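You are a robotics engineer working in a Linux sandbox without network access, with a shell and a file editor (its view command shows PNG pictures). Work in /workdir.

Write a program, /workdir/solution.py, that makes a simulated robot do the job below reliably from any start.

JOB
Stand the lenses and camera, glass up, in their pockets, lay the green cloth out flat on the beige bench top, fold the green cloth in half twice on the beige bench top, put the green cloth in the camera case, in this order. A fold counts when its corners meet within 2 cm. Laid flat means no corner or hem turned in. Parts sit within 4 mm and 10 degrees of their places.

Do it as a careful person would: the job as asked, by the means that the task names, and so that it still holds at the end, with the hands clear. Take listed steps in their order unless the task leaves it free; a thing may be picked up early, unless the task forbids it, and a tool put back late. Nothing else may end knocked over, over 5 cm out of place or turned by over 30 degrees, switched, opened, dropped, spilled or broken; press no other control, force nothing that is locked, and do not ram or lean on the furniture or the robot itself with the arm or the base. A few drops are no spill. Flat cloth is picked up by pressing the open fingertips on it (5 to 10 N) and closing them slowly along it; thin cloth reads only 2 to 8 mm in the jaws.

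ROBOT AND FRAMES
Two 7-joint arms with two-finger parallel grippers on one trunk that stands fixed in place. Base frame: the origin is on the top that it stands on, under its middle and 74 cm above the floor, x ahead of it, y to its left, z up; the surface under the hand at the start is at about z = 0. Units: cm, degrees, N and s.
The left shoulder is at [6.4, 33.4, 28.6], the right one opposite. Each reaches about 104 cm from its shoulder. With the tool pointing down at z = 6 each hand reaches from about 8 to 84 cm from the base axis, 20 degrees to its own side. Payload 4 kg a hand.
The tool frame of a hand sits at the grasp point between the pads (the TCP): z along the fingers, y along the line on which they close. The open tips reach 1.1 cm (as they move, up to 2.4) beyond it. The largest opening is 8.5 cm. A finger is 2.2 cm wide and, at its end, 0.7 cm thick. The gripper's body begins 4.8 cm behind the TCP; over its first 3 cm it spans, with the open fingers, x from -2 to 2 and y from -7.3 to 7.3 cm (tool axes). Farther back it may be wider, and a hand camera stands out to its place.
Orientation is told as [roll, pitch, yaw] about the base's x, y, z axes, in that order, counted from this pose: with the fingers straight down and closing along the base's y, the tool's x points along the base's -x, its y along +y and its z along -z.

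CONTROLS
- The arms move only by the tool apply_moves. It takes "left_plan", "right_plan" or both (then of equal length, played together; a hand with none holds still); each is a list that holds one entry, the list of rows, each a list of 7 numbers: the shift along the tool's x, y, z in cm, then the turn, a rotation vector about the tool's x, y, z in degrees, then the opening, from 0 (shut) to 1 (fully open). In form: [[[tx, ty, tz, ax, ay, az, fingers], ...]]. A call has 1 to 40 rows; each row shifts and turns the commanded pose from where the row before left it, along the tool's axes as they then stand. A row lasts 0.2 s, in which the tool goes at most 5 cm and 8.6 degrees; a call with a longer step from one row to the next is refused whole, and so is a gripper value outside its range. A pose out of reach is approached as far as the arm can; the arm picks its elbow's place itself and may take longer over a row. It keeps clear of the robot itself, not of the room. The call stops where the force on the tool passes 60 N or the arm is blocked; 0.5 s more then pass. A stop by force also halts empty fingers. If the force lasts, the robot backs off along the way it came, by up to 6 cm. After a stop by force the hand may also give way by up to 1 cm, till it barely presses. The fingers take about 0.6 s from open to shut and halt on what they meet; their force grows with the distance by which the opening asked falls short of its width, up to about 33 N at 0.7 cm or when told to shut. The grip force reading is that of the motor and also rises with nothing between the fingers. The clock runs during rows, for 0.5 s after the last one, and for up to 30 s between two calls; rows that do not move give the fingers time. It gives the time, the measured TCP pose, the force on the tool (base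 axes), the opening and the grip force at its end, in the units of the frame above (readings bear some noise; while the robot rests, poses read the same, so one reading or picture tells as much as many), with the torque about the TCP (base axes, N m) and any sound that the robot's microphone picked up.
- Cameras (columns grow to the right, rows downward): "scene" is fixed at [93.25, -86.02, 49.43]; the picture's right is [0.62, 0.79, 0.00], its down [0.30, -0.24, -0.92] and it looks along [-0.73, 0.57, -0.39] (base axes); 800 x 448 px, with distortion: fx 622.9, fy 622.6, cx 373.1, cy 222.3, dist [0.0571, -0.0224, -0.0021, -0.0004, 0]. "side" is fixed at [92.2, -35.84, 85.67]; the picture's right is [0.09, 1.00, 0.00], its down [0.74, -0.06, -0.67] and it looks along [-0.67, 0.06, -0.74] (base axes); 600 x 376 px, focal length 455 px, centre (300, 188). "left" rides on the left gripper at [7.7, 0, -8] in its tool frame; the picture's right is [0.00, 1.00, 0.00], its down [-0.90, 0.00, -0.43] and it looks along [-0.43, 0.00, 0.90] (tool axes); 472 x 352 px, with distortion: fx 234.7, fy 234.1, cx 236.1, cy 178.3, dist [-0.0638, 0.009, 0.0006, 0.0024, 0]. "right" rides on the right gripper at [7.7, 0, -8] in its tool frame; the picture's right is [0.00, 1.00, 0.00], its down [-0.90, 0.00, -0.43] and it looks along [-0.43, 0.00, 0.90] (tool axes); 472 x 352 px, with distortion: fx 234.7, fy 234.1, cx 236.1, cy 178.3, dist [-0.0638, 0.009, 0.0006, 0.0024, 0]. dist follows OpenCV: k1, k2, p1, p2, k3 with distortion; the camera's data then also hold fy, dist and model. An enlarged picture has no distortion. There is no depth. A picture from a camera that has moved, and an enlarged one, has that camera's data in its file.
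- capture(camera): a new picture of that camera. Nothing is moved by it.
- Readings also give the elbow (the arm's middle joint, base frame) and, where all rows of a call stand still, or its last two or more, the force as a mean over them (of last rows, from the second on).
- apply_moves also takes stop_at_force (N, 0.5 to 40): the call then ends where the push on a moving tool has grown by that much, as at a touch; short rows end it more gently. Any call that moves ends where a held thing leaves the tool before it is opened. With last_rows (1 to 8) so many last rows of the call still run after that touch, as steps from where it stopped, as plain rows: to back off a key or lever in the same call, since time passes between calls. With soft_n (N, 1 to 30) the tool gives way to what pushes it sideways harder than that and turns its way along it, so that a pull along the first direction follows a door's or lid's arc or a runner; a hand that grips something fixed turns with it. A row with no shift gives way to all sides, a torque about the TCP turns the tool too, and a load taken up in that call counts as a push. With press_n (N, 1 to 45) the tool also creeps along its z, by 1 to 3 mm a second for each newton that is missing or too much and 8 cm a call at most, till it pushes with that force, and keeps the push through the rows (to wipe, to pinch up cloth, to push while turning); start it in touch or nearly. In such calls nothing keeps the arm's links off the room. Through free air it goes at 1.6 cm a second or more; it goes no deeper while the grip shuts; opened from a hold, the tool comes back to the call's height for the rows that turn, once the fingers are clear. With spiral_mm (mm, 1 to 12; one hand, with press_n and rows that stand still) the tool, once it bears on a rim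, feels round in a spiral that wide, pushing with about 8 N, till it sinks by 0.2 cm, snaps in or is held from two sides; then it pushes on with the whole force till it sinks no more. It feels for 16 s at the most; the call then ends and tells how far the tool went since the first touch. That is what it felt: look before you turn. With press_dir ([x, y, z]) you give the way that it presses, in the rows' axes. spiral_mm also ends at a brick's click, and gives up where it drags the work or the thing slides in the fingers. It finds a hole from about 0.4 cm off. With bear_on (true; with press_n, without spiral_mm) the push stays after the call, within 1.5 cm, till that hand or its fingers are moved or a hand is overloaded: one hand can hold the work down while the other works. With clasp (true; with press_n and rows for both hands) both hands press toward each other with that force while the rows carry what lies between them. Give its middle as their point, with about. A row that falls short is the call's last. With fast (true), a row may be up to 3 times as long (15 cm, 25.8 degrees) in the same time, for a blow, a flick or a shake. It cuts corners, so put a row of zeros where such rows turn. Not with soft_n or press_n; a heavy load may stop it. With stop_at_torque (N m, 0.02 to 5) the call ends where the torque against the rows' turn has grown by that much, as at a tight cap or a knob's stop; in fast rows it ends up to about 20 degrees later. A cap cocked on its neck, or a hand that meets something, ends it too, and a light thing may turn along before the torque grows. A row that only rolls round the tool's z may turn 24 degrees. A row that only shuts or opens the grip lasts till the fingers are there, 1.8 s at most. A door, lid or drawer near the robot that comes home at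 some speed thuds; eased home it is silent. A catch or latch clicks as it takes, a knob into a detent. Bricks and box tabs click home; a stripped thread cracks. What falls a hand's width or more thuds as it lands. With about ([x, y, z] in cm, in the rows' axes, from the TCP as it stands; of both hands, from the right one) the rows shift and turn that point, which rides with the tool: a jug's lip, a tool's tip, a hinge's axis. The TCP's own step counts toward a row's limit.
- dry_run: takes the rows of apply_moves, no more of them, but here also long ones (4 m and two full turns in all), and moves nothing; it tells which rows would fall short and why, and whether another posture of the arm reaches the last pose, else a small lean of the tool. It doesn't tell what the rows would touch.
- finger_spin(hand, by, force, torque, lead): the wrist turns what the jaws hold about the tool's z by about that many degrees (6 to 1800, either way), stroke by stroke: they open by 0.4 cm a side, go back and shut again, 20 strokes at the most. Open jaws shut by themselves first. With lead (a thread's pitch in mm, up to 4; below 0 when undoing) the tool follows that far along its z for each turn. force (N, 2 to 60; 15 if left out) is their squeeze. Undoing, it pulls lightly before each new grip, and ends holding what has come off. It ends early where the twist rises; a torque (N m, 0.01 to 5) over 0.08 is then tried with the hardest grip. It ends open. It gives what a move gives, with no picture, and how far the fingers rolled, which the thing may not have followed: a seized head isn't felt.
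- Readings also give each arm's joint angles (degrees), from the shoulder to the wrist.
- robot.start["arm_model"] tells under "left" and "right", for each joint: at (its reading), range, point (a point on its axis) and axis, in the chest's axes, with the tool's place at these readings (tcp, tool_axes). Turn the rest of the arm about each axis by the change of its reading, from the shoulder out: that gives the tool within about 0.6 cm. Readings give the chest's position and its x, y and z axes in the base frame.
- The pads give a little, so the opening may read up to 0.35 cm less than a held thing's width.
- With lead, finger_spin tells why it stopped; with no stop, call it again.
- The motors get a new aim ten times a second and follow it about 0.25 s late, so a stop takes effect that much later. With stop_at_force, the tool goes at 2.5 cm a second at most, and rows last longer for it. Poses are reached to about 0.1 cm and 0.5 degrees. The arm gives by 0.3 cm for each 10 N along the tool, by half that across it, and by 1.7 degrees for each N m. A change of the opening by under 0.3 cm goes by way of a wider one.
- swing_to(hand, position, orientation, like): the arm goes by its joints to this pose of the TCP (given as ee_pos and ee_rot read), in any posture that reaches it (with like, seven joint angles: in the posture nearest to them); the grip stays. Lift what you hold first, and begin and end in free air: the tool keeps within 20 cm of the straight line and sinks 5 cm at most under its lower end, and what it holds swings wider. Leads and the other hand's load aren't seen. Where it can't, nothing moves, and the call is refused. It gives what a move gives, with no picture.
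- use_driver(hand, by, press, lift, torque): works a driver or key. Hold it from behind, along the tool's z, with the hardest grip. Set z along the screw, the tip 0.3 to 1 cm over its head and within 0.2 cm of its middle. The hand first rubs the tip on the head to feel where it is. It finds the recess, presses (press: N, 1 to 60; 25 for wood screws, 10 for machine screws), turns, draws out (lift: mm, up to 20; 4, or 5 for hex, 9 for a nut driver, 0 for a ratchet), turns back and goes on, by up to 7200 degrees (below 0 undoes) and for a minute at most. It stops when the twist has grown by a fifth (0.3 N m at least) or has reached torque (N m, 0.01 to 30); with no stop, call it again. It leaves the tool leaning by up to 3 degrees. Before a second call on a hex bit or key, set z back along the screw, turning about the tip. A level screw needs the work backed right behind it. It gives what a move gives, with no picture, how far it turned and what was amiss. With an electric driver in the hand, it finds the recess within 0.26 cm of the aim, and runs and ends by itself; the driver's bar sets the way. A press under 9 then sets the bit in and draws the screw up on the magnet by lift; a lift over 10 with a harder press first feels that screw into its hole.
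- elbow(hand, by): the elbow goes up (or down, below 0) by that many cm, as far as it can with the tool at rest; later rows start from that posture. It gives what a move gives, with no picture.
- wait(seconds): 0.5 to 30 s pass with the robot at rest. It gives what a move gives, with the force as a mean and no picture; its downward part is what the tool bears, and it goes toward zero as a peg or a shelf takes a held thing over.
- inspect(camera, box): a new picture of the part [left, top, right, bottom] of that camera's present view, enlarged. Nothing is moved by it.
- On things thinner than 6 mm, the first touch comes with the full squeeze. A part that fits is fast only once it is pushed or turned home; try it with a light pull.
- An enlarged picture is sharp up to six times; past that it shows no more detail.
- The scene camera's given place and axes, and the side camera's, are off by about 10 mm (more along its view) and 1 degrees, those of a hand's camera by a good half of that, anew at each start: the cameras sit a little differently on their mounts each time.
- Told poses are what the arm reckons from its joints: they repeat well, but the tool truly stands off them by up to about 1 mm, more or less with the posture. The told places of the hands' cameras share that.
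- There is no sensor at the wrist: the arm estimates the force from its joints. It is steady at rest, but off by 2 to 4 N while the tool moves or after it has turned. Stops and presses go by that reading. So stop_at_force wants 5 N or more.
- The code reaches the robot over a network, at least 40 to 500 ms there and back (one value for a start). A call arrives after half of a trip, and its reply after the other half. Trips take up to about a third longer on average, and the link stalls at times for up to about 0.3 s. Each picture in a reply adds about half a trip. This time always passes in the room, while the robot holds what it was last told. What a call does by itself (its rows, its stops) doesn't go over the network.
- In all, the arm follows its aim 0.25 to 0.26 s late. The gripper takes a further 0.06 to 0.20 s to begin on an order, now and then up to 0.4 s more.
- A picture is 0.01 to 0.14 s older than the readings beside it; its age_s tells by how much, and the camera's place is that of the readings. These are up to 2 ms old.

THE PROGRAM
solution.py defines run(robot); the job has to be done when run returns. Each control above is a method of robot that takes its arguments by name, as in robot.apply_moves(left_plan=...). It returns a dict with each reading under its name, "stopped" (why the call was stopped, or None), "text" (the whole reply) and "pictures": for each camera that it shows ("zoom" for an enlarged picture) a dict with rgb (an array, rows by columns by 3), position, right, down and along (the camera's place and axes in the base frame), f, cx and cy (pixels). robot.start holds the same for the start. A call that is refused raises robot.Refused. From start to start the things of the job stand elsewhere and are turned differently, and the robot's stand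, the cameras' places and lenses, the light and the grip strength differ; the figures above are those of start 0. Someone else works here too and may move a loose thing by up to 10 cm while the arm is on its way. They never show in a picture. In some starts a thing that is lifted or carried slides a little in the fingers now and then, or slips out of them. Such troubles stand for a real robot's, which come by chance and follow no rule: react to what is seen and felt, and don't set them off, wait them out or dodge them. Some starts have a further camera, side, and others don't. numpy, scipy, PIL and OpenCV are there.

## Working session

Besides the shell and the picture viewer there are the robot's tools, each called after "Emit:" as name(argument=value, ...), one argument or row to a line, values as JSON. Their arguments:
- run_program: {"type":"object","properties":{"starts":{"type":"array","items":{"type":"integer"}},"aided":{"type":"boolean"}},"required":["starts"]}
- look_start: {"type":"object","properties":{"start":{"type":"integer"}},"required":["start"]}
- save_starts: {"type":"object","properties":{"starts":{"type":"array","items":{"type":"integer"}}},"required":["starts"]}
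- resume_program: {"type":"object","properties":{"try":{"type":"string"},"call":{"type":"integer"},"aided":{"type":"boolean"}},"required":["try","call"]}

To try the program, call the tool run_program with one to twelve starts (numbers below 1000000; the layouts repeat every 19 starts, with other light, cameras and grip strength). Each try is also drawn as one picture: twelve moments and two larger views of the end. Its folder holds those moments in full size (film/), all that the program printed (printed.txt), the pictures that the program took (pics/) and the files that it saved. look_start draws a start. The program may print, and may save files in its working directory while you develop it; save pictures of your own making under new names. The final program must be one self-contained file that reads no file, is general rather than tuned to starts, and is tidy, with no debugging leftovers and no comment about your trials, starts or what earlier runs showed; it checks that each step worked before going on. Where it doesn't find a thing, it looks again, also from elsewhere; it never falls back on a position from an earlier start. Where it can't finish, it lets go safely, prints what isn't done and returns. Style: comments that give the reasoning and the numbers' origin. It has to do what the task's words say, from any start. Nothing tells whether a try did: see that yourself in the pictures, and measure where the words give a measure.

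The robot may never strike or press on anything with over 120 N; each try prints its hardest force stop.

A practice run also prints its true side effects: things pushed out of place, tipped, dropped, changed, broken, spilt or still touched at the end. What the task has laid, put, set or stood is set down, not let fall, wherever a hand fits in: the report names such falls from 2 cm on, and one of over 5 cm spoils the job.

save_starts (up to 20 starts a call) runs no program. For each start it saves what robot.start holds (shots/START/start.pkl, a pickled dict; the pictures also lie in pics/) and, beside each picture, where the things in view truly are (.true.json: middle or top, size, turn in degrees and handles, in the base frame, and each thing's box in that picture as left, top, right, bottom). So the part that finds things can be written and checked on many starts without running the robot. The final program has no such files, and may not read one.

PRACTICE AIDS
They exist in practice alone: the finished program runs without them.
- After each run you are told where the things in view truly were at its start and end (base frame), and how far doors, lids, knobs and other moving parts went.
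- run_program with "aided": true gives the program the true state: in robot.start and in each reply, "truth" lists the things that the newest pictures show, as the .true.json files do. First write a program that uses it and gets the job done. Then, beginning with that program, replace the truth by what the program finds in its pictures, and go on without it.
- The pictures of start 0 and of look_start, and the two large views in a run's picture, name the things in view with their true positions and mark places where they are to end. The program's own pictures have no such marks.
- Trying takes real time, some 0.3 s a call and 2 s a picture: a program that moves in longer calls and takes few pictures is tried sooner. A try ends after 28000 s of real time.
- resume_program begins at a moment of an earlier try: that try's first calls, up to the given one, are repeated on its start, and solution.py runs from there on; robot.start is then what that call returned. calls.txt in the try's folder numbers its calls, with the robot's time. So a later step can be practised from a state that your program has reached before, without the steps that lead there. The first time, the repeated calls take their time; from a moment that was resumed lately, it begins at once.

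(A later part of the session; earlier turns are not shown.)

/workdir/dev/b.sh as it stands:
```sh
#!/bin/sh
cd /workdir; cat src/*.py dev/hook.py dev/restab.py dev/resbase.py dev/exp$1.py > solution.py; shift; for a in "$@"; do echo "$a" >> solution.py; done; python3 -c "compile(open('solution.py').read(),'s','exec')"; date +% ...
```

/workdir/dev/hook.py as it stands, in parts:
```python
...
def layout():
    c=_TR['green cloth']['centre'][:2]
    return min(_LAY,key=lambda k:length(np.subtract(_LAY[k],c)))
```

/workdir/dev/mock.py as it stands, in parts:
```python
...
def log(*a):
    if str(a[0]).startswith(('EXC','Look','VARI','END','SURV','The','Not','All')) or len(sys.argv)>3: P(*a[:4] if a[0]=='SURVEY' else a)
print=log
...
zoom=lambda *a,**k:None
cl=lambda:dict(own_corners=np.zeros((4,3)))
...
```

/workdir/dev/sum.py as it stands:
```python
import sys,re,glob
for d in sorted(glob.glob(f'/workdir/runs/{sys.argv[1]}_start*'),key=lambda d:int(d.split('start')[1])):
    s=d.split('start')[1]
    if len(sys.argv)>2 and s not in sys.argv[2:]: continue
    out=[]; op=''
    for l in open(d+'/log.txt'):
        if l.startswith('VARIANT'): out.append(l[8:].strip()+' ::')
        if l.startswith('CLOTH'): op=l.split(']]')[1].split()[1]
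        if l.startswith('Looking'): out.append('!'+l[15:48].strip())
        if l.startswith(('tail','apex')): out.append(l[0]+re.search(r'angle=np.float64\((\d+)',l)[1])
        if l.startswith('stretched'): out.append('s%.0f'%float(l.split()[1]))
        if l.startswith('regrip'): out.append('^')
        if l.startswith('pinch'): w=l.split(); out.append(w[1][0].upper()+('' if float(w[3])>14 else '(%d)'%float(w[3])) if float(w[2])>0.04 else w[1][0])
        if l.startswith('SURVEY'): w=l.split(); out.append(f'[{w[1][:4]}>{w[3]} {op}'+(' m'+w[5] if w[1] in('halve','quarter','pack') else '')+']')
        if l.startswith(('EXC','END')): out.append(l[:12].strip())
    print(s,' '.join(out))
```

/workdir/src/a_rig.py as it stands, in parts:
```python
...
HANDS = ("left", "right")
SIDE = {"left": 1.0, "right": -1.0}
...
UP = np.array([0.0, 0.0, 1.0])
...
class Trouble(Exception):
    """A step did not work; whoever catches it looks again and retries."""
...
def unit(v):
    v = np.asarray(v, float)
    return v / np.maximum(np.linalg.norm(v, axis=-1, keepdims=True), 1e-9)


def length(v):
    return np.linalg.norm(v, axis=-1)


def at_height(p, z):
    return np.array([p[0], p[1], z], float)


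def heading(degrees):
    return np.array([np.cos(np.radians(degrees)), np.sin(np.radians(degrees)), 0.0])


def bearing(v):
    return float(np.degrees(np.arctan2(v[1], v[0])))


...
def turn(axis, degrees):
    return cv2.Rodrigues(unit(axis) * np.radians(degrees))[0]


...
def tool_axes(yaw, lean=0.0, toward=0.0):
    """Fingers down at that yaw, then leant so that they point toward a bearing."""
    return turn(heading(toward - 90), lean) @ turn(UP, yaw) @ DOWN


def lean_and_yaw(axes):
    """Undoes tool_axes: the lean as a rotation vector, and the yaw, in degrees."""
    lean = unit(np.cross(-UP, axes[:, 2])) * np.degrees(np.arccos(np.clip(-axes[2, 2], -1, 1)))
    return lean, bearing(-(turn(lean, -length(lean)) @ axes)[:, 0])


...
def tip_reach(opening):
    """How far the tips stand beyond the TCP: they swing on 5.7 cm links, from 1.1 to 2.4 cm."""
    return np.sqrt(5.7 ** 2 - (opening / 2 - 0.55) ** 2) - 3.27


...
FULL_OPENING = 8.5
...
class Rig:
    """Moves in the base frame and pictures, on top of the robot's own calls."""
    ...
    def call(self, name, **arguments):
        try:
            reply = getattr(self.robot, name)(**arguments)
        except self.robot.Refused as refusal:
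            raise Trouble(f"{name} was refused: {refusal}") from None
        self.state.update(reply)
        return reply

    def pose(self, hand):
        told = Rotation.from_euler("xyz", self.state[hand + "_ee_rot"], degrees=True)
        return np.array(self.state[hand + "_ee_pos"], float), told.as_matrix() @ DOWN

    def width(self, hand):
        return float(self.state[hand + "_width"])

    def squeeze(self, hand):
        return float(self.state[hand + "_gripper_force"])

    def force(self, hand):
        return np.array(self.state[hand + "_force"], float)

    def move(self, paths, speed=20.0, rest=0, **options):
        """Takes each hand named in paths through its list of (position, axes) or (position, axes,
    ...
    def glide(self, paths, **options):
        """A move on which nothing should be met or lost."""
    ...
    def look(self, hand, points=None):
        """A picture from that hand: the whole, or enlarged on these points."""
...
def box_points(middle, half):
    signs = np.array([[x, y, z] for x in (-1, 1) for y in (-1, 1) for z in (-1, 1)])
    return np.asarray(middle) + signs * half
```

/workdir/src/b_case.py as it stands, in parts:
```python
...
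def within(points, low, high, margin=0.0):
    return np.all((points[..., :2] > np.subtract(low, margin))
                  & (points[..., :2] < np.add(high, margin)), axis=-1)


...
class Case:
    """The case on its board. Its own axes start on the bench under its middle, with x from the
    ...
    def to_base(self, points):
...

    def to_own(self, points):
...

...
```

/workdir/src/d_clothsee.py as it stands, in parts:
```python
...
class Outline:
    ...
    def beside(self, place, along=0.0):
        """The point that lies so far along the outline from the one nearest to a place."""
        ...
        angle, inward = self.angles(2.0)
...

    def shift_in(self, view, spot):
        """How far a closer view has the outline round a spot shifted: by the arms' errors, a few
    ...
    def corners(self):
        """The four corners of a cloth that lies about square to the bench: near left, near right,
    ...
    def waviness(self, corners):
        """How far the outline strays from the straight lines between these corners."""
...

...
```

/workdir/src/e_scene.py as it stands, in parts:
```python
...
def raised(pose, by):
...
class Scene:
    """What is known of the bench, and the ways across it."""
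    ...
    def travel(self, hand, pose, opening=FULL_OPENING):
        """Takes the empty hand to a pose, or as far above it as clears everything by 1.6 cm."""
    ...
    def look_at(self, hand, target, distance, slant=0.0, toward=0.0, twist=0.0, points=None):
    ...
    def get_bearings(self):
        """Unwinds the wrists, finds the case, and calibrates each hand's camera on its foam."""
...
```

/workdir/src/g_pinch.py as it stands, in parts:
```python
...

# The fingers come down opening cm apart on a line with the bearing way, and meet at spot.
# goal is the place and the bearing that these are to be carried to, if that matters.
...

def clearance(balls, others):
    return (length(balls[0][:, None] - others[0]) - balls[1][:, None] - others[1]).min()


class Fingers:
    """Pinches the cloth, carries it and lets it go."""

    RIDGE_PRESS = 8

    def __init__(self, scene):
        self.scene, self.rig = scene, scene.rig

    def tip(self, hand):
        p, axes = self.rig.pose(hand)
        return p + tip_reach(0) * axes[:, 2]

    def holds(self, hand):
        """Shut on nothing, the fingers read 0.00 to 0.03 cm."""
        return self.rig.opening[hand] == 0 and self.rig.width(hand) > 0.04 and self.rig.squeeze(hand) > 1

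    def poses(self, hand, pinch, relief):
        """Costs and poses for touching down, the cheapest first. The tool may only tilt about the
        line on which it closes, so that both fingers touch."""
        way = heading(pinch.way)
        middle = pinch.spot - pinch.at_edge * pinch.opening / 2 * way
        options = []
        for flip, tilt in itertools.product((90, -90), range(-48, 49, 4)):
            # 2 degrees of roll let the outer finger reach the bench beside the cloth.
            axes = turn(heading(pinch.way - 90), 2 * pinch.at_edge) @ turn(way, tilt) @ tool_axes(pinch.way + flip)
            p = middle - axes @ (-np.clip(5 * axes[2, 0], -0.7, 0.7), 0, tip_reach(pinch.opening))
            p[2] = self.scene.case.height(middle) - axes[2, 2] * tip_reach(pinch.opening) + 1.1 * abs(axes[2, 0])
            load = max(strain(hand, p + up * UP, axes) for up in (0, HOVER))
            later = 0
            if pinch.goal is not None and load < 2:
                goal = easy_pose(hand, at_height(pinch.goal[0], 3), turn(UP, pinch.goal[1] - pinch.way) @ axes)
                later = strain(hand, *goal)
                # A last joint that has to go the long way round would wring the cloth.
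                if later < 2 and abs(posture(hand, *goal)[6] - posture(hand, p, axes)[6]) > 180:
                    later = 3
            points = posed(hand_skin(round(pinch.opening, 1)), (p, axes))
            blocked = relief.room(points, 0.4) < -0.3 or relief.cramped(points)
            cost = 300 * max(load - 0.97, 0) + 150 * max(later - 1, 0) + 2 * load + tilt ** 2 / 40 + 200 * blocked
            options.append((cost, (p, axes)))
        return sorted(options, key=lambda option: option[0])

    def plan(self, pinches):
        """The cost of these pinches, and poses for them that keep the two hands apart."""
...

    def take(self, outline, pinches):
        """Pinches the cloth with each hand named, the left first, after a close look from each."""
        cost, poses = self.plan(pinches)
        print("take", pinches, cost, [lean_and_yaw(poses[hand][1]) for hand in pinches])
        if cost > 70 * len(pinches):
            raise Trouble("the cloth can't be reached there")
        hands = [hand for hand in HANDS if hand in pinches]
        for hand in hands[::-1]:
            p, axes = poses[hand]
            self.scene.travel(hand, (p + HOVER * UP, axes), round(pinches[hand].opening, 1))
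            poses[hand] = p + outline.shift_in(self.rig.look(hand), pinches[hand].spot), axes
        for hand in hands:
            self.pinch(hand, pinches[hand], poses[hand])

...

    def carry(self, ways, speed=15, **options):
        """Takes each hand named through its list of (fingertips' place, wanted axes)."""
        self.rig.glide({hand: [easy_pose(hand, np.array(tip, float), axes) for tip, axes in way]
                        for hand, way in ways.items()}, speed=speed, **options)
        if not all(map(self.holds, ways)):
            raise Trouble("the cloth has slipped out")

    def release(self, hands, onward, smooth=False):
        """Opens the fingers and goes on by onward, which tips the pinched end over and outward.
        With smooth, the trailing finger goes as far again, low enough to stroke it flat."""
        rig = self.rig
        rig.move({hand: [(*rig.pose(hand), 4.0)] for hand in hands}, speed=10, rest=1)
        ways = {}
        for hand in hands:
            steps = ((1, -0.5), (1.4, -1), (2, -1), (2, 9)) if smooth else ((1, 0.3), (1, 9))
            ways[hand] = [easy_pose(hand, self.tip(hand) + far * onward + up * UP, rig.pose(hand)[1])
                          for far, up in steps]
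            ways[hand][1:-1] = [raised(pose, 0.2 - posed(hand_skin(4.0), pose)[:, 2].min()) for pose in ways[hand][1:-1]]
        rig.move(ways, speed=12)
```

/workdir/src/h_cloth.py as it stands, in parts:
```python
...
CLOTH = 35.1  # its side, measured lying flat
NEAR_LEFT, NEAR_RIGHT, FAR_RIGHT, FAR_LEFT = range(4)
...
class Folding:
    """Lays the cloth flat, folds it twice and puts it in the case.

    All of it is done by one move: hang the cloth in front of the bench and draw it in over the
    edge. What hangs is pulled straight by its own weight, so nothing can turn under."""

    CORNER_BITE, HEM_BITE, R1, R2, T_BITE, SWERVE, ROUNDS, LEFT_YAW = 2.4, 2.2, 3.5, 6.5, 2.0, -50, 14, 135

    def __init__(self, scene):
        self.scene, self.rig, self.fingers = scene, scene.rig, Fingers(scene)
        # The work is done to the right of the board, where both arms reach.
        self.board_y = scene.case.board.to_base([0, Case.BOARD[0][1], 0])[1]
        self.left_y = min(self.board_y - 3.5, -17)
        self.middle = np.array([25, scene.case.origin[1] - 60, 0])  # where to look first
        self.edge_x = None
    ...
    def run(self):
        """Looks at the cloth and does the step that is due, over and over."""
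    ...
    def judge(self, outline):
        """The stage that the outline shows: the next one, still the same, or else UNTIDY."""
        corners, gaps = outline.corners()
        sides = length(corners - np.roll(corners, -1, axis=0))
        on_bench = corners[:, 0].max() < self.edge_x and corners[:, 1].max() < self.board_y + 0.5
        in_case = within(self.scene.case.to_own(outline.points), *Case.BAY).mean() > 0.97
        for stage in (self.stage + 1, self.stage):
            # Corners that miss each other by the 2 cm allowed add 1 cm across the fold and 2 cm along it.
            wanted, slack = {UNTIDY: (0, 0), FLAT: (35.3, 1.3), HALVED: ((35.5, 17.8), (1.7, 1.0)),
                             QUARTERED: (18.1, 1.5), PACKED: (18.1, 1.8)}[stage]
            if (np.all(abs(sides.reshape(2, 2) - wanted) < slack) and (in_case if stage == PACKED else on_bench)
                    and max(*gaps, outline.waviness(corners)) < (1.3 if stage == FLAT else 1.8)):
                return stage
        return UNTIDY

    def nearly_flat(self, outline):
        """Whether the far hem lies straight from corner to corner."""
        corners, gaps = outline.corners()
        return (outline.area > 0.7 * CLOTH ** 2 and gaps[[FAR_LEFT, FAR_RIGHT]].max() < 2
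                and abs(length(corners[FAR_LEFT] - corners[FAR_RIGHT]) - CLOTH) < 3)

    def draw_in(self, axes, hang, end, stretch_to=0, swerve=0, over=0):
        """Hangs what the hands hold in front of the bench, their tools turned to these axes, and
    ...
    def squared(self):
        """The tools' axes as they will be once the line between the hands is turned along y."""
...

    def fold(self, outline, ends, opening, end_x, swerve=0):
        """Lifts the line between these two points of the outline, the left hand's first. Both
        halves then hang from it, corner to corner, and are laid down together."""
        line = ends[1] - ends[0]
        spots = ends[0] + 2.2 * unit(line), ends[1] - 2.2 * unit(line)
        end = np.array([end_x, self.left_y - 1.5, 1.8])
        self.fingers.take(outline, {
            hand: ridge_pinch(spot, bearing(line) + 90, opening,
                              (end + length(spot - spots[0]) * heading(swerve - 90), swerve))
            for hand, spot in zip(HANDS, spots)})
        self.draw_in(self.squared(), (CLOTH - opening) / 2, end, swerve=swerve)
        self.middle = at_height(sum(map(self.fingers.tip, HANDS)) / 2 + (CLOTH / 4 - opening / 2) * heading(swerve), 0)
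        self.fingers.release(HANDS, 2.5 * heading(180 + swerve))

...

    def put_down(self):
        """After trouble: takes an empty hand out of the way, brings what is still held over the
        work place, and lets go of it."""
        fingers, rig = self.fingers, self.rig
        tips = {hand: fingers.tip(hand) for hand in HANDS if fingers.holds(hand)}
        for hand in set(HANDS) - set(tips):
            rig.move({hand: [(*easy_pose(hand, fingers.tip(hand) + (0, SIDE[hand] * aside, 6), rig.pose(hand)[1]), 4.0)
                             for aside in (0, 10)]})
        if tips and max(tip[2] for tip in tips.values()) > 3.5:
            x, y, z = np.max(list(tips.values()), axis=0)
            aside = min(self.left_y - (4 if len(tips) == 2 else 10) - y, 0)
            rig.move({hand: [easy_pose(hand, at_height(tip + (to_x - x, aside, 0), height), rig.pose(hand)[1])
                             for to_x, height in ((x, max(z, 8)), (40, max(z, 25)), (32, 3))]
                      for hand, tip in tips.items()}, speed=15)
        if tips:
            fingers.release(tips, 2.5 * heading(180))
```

View /workdir/dev/m.png

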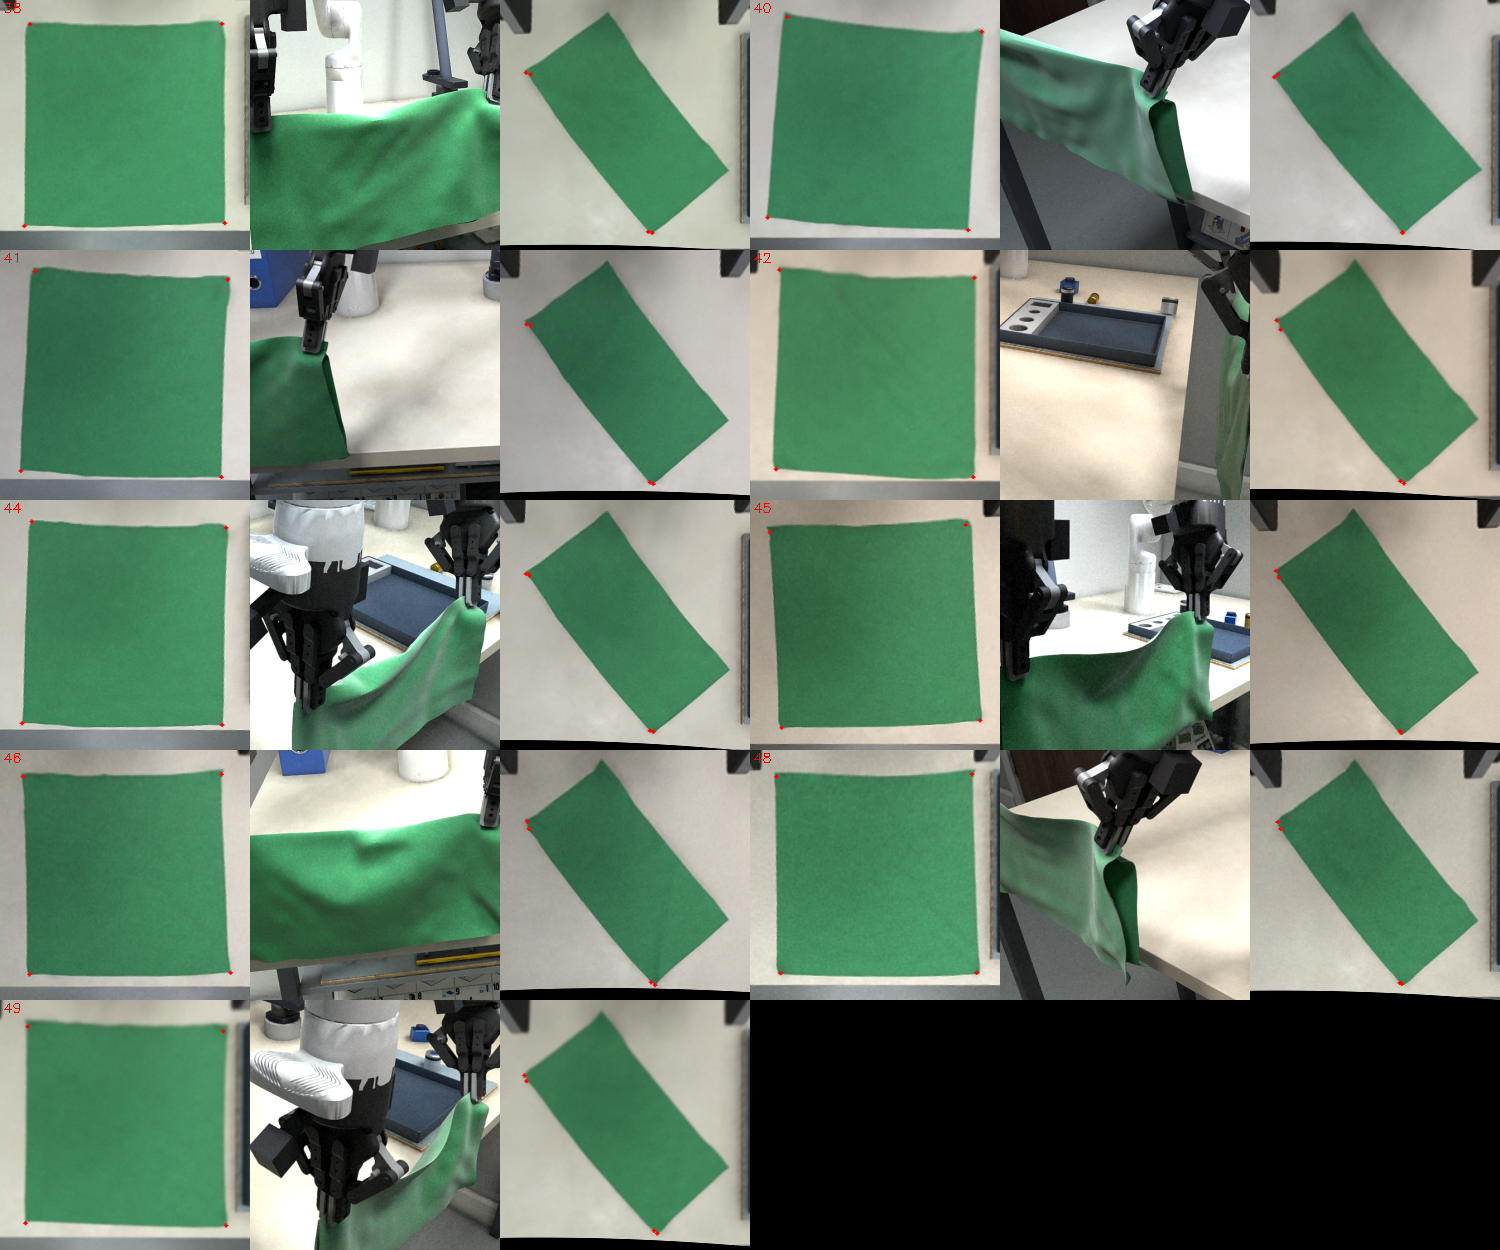

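```bash
cd /workdir
python3 - <<'E'
s=open('src/g_pinch.py').read()
a=s.index('# The fingers come down'); b=s.index('def clearance')
s=s[:a]+'''# The fingers come down opening cm apart on a line with the bearing way, and meet at spot. At an
# edge the outer one is lower by drop, to reach the bench beside the cloth. goal is the place and
# the bearing that these are to be carried to, if that matters.
Pinch = collections.namedtuple("Pinch", "spot way opening at_edge drop goal")
HOVER = 5.0
# What the shut fingers read: 0.00 to 0.03 cm on nothing, up to 0.21 on two layers, 0.24 to 0.32 on
# four, and about 1 if the outer layer is wedged across them, which leaves the inner one loose.
ANY_LAYERS, FOUR_LAYERS = (0.04, FULL_OPENING), (0.225, 0.45)


def edge_pinch(place, inward, bite, goal=None, drop=0.13):
    """One finger holds the cloth down, bite cm inside its edge; the other sweeps the edge up to it."""
    return Pinch(place + bite * heading(inward), inward, bite + 1.4, True, drop, goal)


def ridge_pinch(spot, across, opening, goal=None):
    """Both fingers stand on the cloth and push up a ridge between them."""
    return Pinch(spot, across, opening, False, 0.0, goal)


'''+s[b:]
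s=s.replace('''    RIDGE_PRESS = 8

''','')
s=s.replace('''        """Shut on nothing, the fingers read 0.00 to 0.03 cm."""
        return self.rig.opening[hand] == 0 and self.rig.width(hand) > 0.04 and self.rig.squeeze(hand) > 1
''','''        rig = self.rig
        return rig.opening[hand] == 0 and widths[0] < rig.width(hand) < widths[1] and rig.squeeze(hand) > 1
''').replace('def holds(self, hand):','def holds(self, hand, widths=ANY_LAYERS):')
s=s.replace('''        options = []
        for flip, tilt in itertools.product((90, -90), range(-48, 49, 4)):
            # 2 degrees of roll let the outer finger reach the bench beside the cloth.
            axes = turn(heading(pinch.way - 90), 2 * pinch.at_edge) @ turn(way, tilt) @ tool_axes(pinch.way + flip)
''','''        roll = turn(heading(pinch.way - 90), np.degrees(pinch.drop / pinch.opening))
        options = []
        for flip, tilt in itertools.product((90, -90), range(-48, 49, 4)):
            axes = roll @ turn(way, tilt) @ tool_axes(pinch.way + flip)
''')
a=s.index('    def take(self'); b=s.index('    def carry(self')
s=s[:a]+'''    def take(self, outline, pinches, widths=ANY_LAYERS):
        """Pinches the cloth with each hand named, after a close look from each. A hand whose
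        fingers don't read between these widths tries again."""
        rig = self.rig
        cost, poses = self.plan(pinches)
        print("take", pinches, cost, [lean_and_yaw(poses[hand][1]) for hand in pinches])
        if cost > 70 * len(pinches):
            raise Trouble("the cloth can't be reached there")
        for hand in sorted(pinches, reverse=True):
            p, axes = poses[hand]
            self.scene.travel(hand, (p + HOVER * UP, axes), round(pinches[hand].opening, 1))
            poses[hand] = p + outline.shift_in(rig.look(hand), pinches[hand].spot), axes
        to_do = dict(pinches)
        for roll in (3, -3, 3, -3):
            self.pinch(to_do, poses)
            to_do = {hand: pinch for hand, pinch in to_do.items() if not self.holds(hand, widths)}
            if not to_do:
                return
            for hand, pinch in to_do.items():
                p, axes = poses[hand]
                if pinch.at_edge:  # deeper, and by turns harder on the bench and on the cloth
                    poses[hand] = p + 0.3 * heading(pinch.way), turn(heading(pinch.way - 90), roll) @ axes
                elif self.holds(hand):  # the ridge stands, and is made a little higher
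                    poses[hand], to_do[hand] = raised(rig.pose(hand), -0.7), pinch._replace(opening=3.0)
        if not all(map(self.holds, pinches)):
            raise Trouble("the fingers get no hold of the cloth")

    def pinch(self, pinches, poses):
        """Touches down at these poses and closes the fingers along the bench; those of both hands at
        once, since the cloth follows the first to close."""
        rig = self.rig
        rig.glide({hand: [(*raised(poses[hand], up), pinch.opening) for up in (0.7 + 1.8 * pinch.at_edge, 0.7)]
                   for hand, pinch in pinches.items()}, speed=10, rest=1)
        error = {hand: float(np.clip(rig.force(hand)[2], -2.5, 5)) for hand in pinches}  # nothing is touched yet
        down = {hand: (-poses[hand][1][2]).tolist() for hand in pinches}
        closed = {}
        for hand, pinch in pinches.items():
            rig.move({hand: [rig.pose(hand)]}, rest=5, press_n=error[hand] + 8, press_dir=down[hand])
            p, axes = rig.pose(hand)
            # The tool backs off as the closing tips advance, and at an edge it follows the outer finger.
            closed[hand] = [(p + pinch.at_edge * (pinch.opening - 1.0) / 2 * heading(pinch.way)
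                             - (tip_reach(1.0) - tip_reach(pinch.opening)) * axes[:, 2], axes, 1.0)]
        rig.move(closed, speed=3, press_n=float(np.mean(list(error.values()))) + 8,
                 press_dir=unit(np.sum(list(down.values()), axis=0)).tolist())
        for hand in pinches:
            for _ in range(3):
                # Pressed hard or shut slowly, the fingers halt with a fraction of their force.
                rig.move({hand: [(*rig.pose(hand), opening) for opening in (1.0, 1.0, 0.0)]}, rest=1,
                         press_n=error[hand] + 4, press_dir=down[hand])
                if rig.squeeze(hand) > 14 or rig.width(hand) < ANY_LAYERS[0]:
                    break
                print("regrip", rig.width(hand), rig.squeeze(hand))
        rig.move({hand: [raised(rig.pose(hand), 1.0)] for hand in pinches})
        for hand in pinches:
            print("pinch", hand, rig.width(hand), rig.squeeze(hand), self.tip(hand))

'''+s[b:]
open('src/g_pinch.py','w').write(s)

s=open('src/h_cloth.py').read()
s=s.replace("CORNER_BITE, HEM_BITE, R1, R2, T_BITE, SWERVE, ROUNDS, LEFT_YAW = 2.4, 2.2, 3.5, 6.5, 2.0, -50, 14, 135","CORNER_BITE, HEM_BITE, R1, R2, T_BITE, T_DROP, SWERVE, ROUNDS, LEFT_YAW = 2.4, 2.2, 3.5, 6.5, 3.2, 0.3, -50, 14, 125")
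s=s.replace('''        in_case = within(self.scene.case.to_own(outline.points), *Case.BAY).mean() > 0.97
''','''        # Its top is up to 1.5 cm over the floor, so at the wall it shows 0.6 cm beyond it.
        in_case = within(self.scene.case.to_own(outline.points), *np.add(Case.BAY, [[-0.6], [0.6]])).all()
''')
s=s.replace("and abs(length(corners[FAR_LEFT] - corners[FAR_RIGHT]) - CLOTH) < 3)","and abs(length(corners[FAR_LEFT] - corners[FAR_RIGHT]) - CLOTH) < 1.7)")
a=s.index('    def fold(self'); b=s.index('    def put_down')
s=s[:a]+'''    def fold(self, outline, sides, pivot, opening, widths, end_x, swerve=0):
        """Lifts the line between the middles of these two sides, the left hand's first. Both halves
        then hang from it, corner to corner, and are laid down together.

        The cloth keeps the shear that it lies with, so the line is turned most of the way toward
        square to the sides, about the point that lies the share pivot along it."""
        ends = sides.mean(axis=1)
        line = ends[1] - ends[0]
        across = unit((sides[:, 1] - sides[:, 0]).sum(axis=0))
        ends -= 0.7 * (line @ across) * np.outer((-pivot, 1 - pivot), across)
        along = unit(ends[1] - ends[0])
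        spots = ends[0] + 2.2 * along, ends[1] - 2.2 * along
        end = np.array([end_x, self.left_y - 1.5, 1.8])
        self.fingers.take(outline, {
            hand: ridge_pinch(spot, bearing(along) + 90, opening,
                              (end + length(spot - spots[0]) * heading(swerve - 90), swerve))
            for hand, spot in zip(HANDS, spots)}, widths)
        self.draw_in(self.squared(), (CLOTH - opening) / 2, end, swerve=swerve)
        self.middle = at_height(sum(map(self.fingers.tip, HANDS)) / 2 + (CLOTH / 4 - opening / 2) * heading(swerve), 0)
        self.fingers.release(HANDS, (2 + opening / 7) * heading(180 + swerve))

    def halve(self, outline):
        sides = outline.corners()[0][[[NEAR_LEFT, FAR_LEFT], [NEAR_RIGHT, FAR_RIGHT]], :]
        self.fold(outline, sides, 0.5, self.R1, ANY_LAYERS, self.edge_x - 14, self.SWERVE)

    def quarter(self, outline):
        sides = outline.corners()[0][[[NEAR_RIGHT, NEAR_LEFT], [FAR_RIGHT, FAR_LEFT]], :]
        self.fold(outline, sides, 1.0, self.R2, FOUR_LAYERS, self.edge_x - 18)

    def pack(self, outline, bay=None, over=3):
        """Lifts the folded cloth by its last fold and draws it into the case over the rim."""
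        fingers = self.fingers
        c, _ = outline.corners()
        line = c[NEAR_RIGHT] - c[NEAR_LEFT]
        if bay is None:
            bay = self.scene.case.to_base([*np.mean(Case.BAY, axis=0), Case.BAY_Z])
        goal = bay + (self.T_BITE - CLOTH / 4 - 0.6, 0, 2)
        half = length(line) / 2 - 2.1
        fingers.take(outline, {
            hand: edge_pinch(outline.beside(c[NEAR_LEFT] + line / 2 - SIDE[hand] * half * unit(line)).place,
                             bearing(line) + 90, self.T_BITE, (goal + (0, SIDE[hand] * half, 0), 0), self.T_DROP)
            for hand in HANDS}, FOUR_LAYERS)
        half = length(fingers.tip("left") - fingers.tip("right")) / 2 - 0.2
        self.draw_in(self.squared(), CLOTH / 2 - 2, goal + (0, half, 0), over=over)
        self.middle = at_height(bay, 0)
        fingers.release(HANDS, 0)

'''+s[b:]
open('src/h_cloth.py','w').write(s)
E
grep -n "def within" -A6 src/b_case.py; grep -n "BAY" src/b_case.py
cat > dev/exp9.py <<'E'

_pinch=Fingers.pinch
def _p(self,pinches,poses):
    _pinch(self,pinches,poses)
    if len(pinches)>1 or self.rig.opening['left']==0==self.rig.opening['right'] and length(self.tip('left')-self.tip('right'))<16:
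        self.rig.call('capture',camera='scene'); t=cl(); k=np.array(t['own_corners'])
        for hand in HANDS: log('RIDGE',hand,length((k-self.tip(hand))[:,:2]))
Fingers.pinch=_p
TV=((2.8,.18),(3.6,.4),(2.8,.4),(3.6,.18))
class X(Folding):
    ROUNDS=10
    def hanging(self):
        if self.last in('quarter','pack','shift'): zoom(self.rig,sum(map(self.fingers.tip,HANDS))/2-7*UP,22,tag=self.last)
        else: self.rig.call('capture',camera='scene'); cl()
    def judge(self,o):
        s=Folding.judge(self,o); t=cl(); c,g=o.corners(); k=np.array(t['own_corners']); D=np.sort(length(k[:,None]-k),axis=1)
        log('SURVEY',self.last,'->',s,'miss %.1f'%(D[:,1].max() if self.last=='halve' else D.max()),'area %.0f'%o.area,'gaps',g,'sides',length(c-np.roll(c,-1,0)),'wav %.2f'%o.waviness(c),c[:,:2].round(1).tolist())
        if self.last in('quarter','pack','shift'):
            q=at_height(c[FAR_RIGHT],1.3*(self.last=='pack')); self.rig.look('right',box_points(q,3.5))
            if self.last=='quarter' and s: self.scene.look_at('right',q,20,50,110,points=box_points(q,3.5))
        if s==0 and self.last in('quarter','pack','shift') or s==0 and _t.time()-_T0>1400: raise SystemExit
        return s
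    last='heap'; n=0
    def pack(self,o):
        self.T_BITE,self.T_DROP=TV[(self.i//2+self.n)%4]; self.n+=1; log('VARIANT',self.T_BITE,self.T_DROP)
        if self.n==1 and _t.time()-_T0<2000: self.last='shift'; Folding.pack(self,o,np.array([self.edge_x-13,self.left_y-8.5,0]),0)
        else: self.last='pack'; Folding.pack(self,o)
def _w(n):
    def f(self,*a):
        self.last=n; return getattr(Folding,n)(self,*a)
    setattr(X,n,f)
for n in 'shake_out lay_again halve quarter put_down'.split(): _w(n)
def go(robot):
    for t in robot.start.get('truth',[]):
        if 'centre' in t: _TR[t['name']]=t
    rig=Rig(robot); scene=Scene(rig); scene.get_bearings(); f=X(scene)
    rig.call('capture',camera='scene'); f.i=i=(layout()+7)%19
    f.R2=(6.5,8.0)[i%2]
    log('VARIANT',f.R2)
    f.run(); log('END',f.stage)
E
sed -i "s/('halve','quarter','pack')/('halve','quarter','pack','shift')/" dev/sum.py
dev/b.sh 9; export OMP_NUM_THREADS=1; (python3 dev/mock.py -9 1 > /tmp/m1.txt 2>&1 & python3 dev/mock.py 21 2 > /tmp/m2.txt 2>&1; wait); cut -c1-230 /tmp/m1.txt /tmp/m2.txt
```

```text
80:def within(points, low, high, margin=0.0):
81-    return np.all((points[..., :2] > np.subtract(low, margin))
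82-                  & (points[..., :2] < np.add(high, margin)), axis=-1)
83-
84-
85-# ---------------------------------------------------------------- the case
86-
94:    BAY = (-8.2, -11.15), (15.05, 11.15)
95:    BOARD_Z, BAY_Z, POCKET_Z, FOAM_Z, RIM_Z = 0.9, 1.3, 1.7, 3.3, 3.5
125:        return np.select([within(own, *self.BAY, -margin), self.in_pockets(own, -margin),
128:                         [self.BAY_Z, self.POCKET_Z, self.FOAM_Z, self.RIM_Z, self.BOARD_Z], 0.0)
133:        return np.select([self.in_pockets(own, 0.15), within(own, *self.FOAM), within(own, *self.BAY),
06:52:00
VARIANT 6.5
SURVEY heap -> 0
  roll 20 left -70
  ! 36 ['shake_out', 'smooth_out', 'rel', 'release'] {'left': (np.float64(1.11), array([ 17., -26.,   3.]), array([ 80.,  46.,   0., 103.,  19.,   7., -44.]))} gap 5.7 room 0.2
  ! 37 ['survey', 'make_room', 'travel', 'glide'] {'left': (np.float64(1.06), array([ 17., -25.,  13.]), array([ 80.,  34.,   0., 105.,  13.,  11., -37.]))} gap 5.8 room 7.0
SURVEY shake_out -> 0
  ! 51 ['lay_again', 'smooth_out', 'rel', 'release'] {'left': (np.float64(1.04), array([ 18., -25.,   3.]), array([ 75.,  46.,   0., 102., -34.,  10.,  48.]))} gap 4.9 room 0.2
SURVEY lay_again -> 1
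SURVEY halve -> 2
SURVEY quarter -> 3
VARIANT 2.8 0.18
SURVEY shift -> 3
VARIANT 3.6 0.4
  ! 173 ['pack', 'draw_in', 'carry', 'glide'] {} gap 0.8 room 1.7
  ! 174 ['pack', 'pack', 'rel', 'release'] {} gap 0.8 room 1.6
  ! 175 ['pack', 'pack', 'rel', 'release'] {} gap 0.8 room 2.0
  ! 176 ['survey', 'make_room', 'travel', 'glide'] {} gap 0.8 room 10.7
SURVEY pack -> 4
END 4
VARIANT 8.0
SURVEY heap -> 0
  roll 20 left -72
SURVEY shake_out -> 0
SURVEY lay_again -> 1
SURVEY halve -> 2
SURVEY quarter -> 3
VARIANT 2.8 0.18
  ! 115 ['take', '_p', 'pinch', 'glide'] {'right': (np.float64(1.03), array([ 39., -31.,   3.]), array([   8.,   32.,    0.,  134.,   27.,   10., -125.]))} gap 3.9 room 0.4
  ! 117 ['pack', 'take', '_p', 'pinch'] {'right': (np.float64(1.03), array([ 39., -31.,   3.]), array([   8.,   32.,    0.,  134.,   27.,   10., -125.]))} gap 3.9 room 0.4
  ! 118 ['pack', 'take', '_p', 'pinch'] {'right': (np.float64(1.03), array([ 39., -31.,   3.]), array([   8.,   32.,    0.,  133.,   26.,   11., -124.]))} gap 3.9 room 0.4
SURVEY shift -> 3
VARIANT 3.6 0.4
  ! 173 ['pack', 'draw_in', 'carry', 'glide'] {'right': (np.float64(1.02), array([34., 14.,  6.]), array([  57.,   40.,    0.,  107.,  -22.,   13., -125.]))} gap 4.1 room 1.5
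  ! 174 ['pack', 'pack', 'rel', 'release'] {'right': (np.float64(1.02), array([34., 14.,  6.]), array([  57.,   40.,    0.,  107.,  -22.,   13., -125.]))} gap 4.1 room 1.2
  ! 175 ['pack', 'pack', 'rel', 'release'] {'right': (np.float64(1.03), array([34., 14.,  6.]), array([  57.,   40.,    0.,  107.,  -22.,   13., -125.]))} gap 4.1 room 1.5
  ! 177 ['see', 'look_at', 'travel', 'glide'] {'right': (np.float64(1.08), array([34., 16., 16.]), array([  60.,   29.,    0.,  105.,    1.,   22., -132.]))} gap 8.5 room 10.1
SURVEY pack -> 4
END 4
```

```bash
cd /workdir && sed -i 's/\*np.add(Case.BAY, \[\[-0.6\], \[0.6\]\]))/*Case.BAY, 0.6)/' src/h_cloth.py && grep -n "in_case =" src/h_cloth.py && dev/b.sh 9
```

```text
91:        in_case = within(self.scene.case.to_own(outline.points), *Case.BAY, 0.6).all()
06:52:20
```

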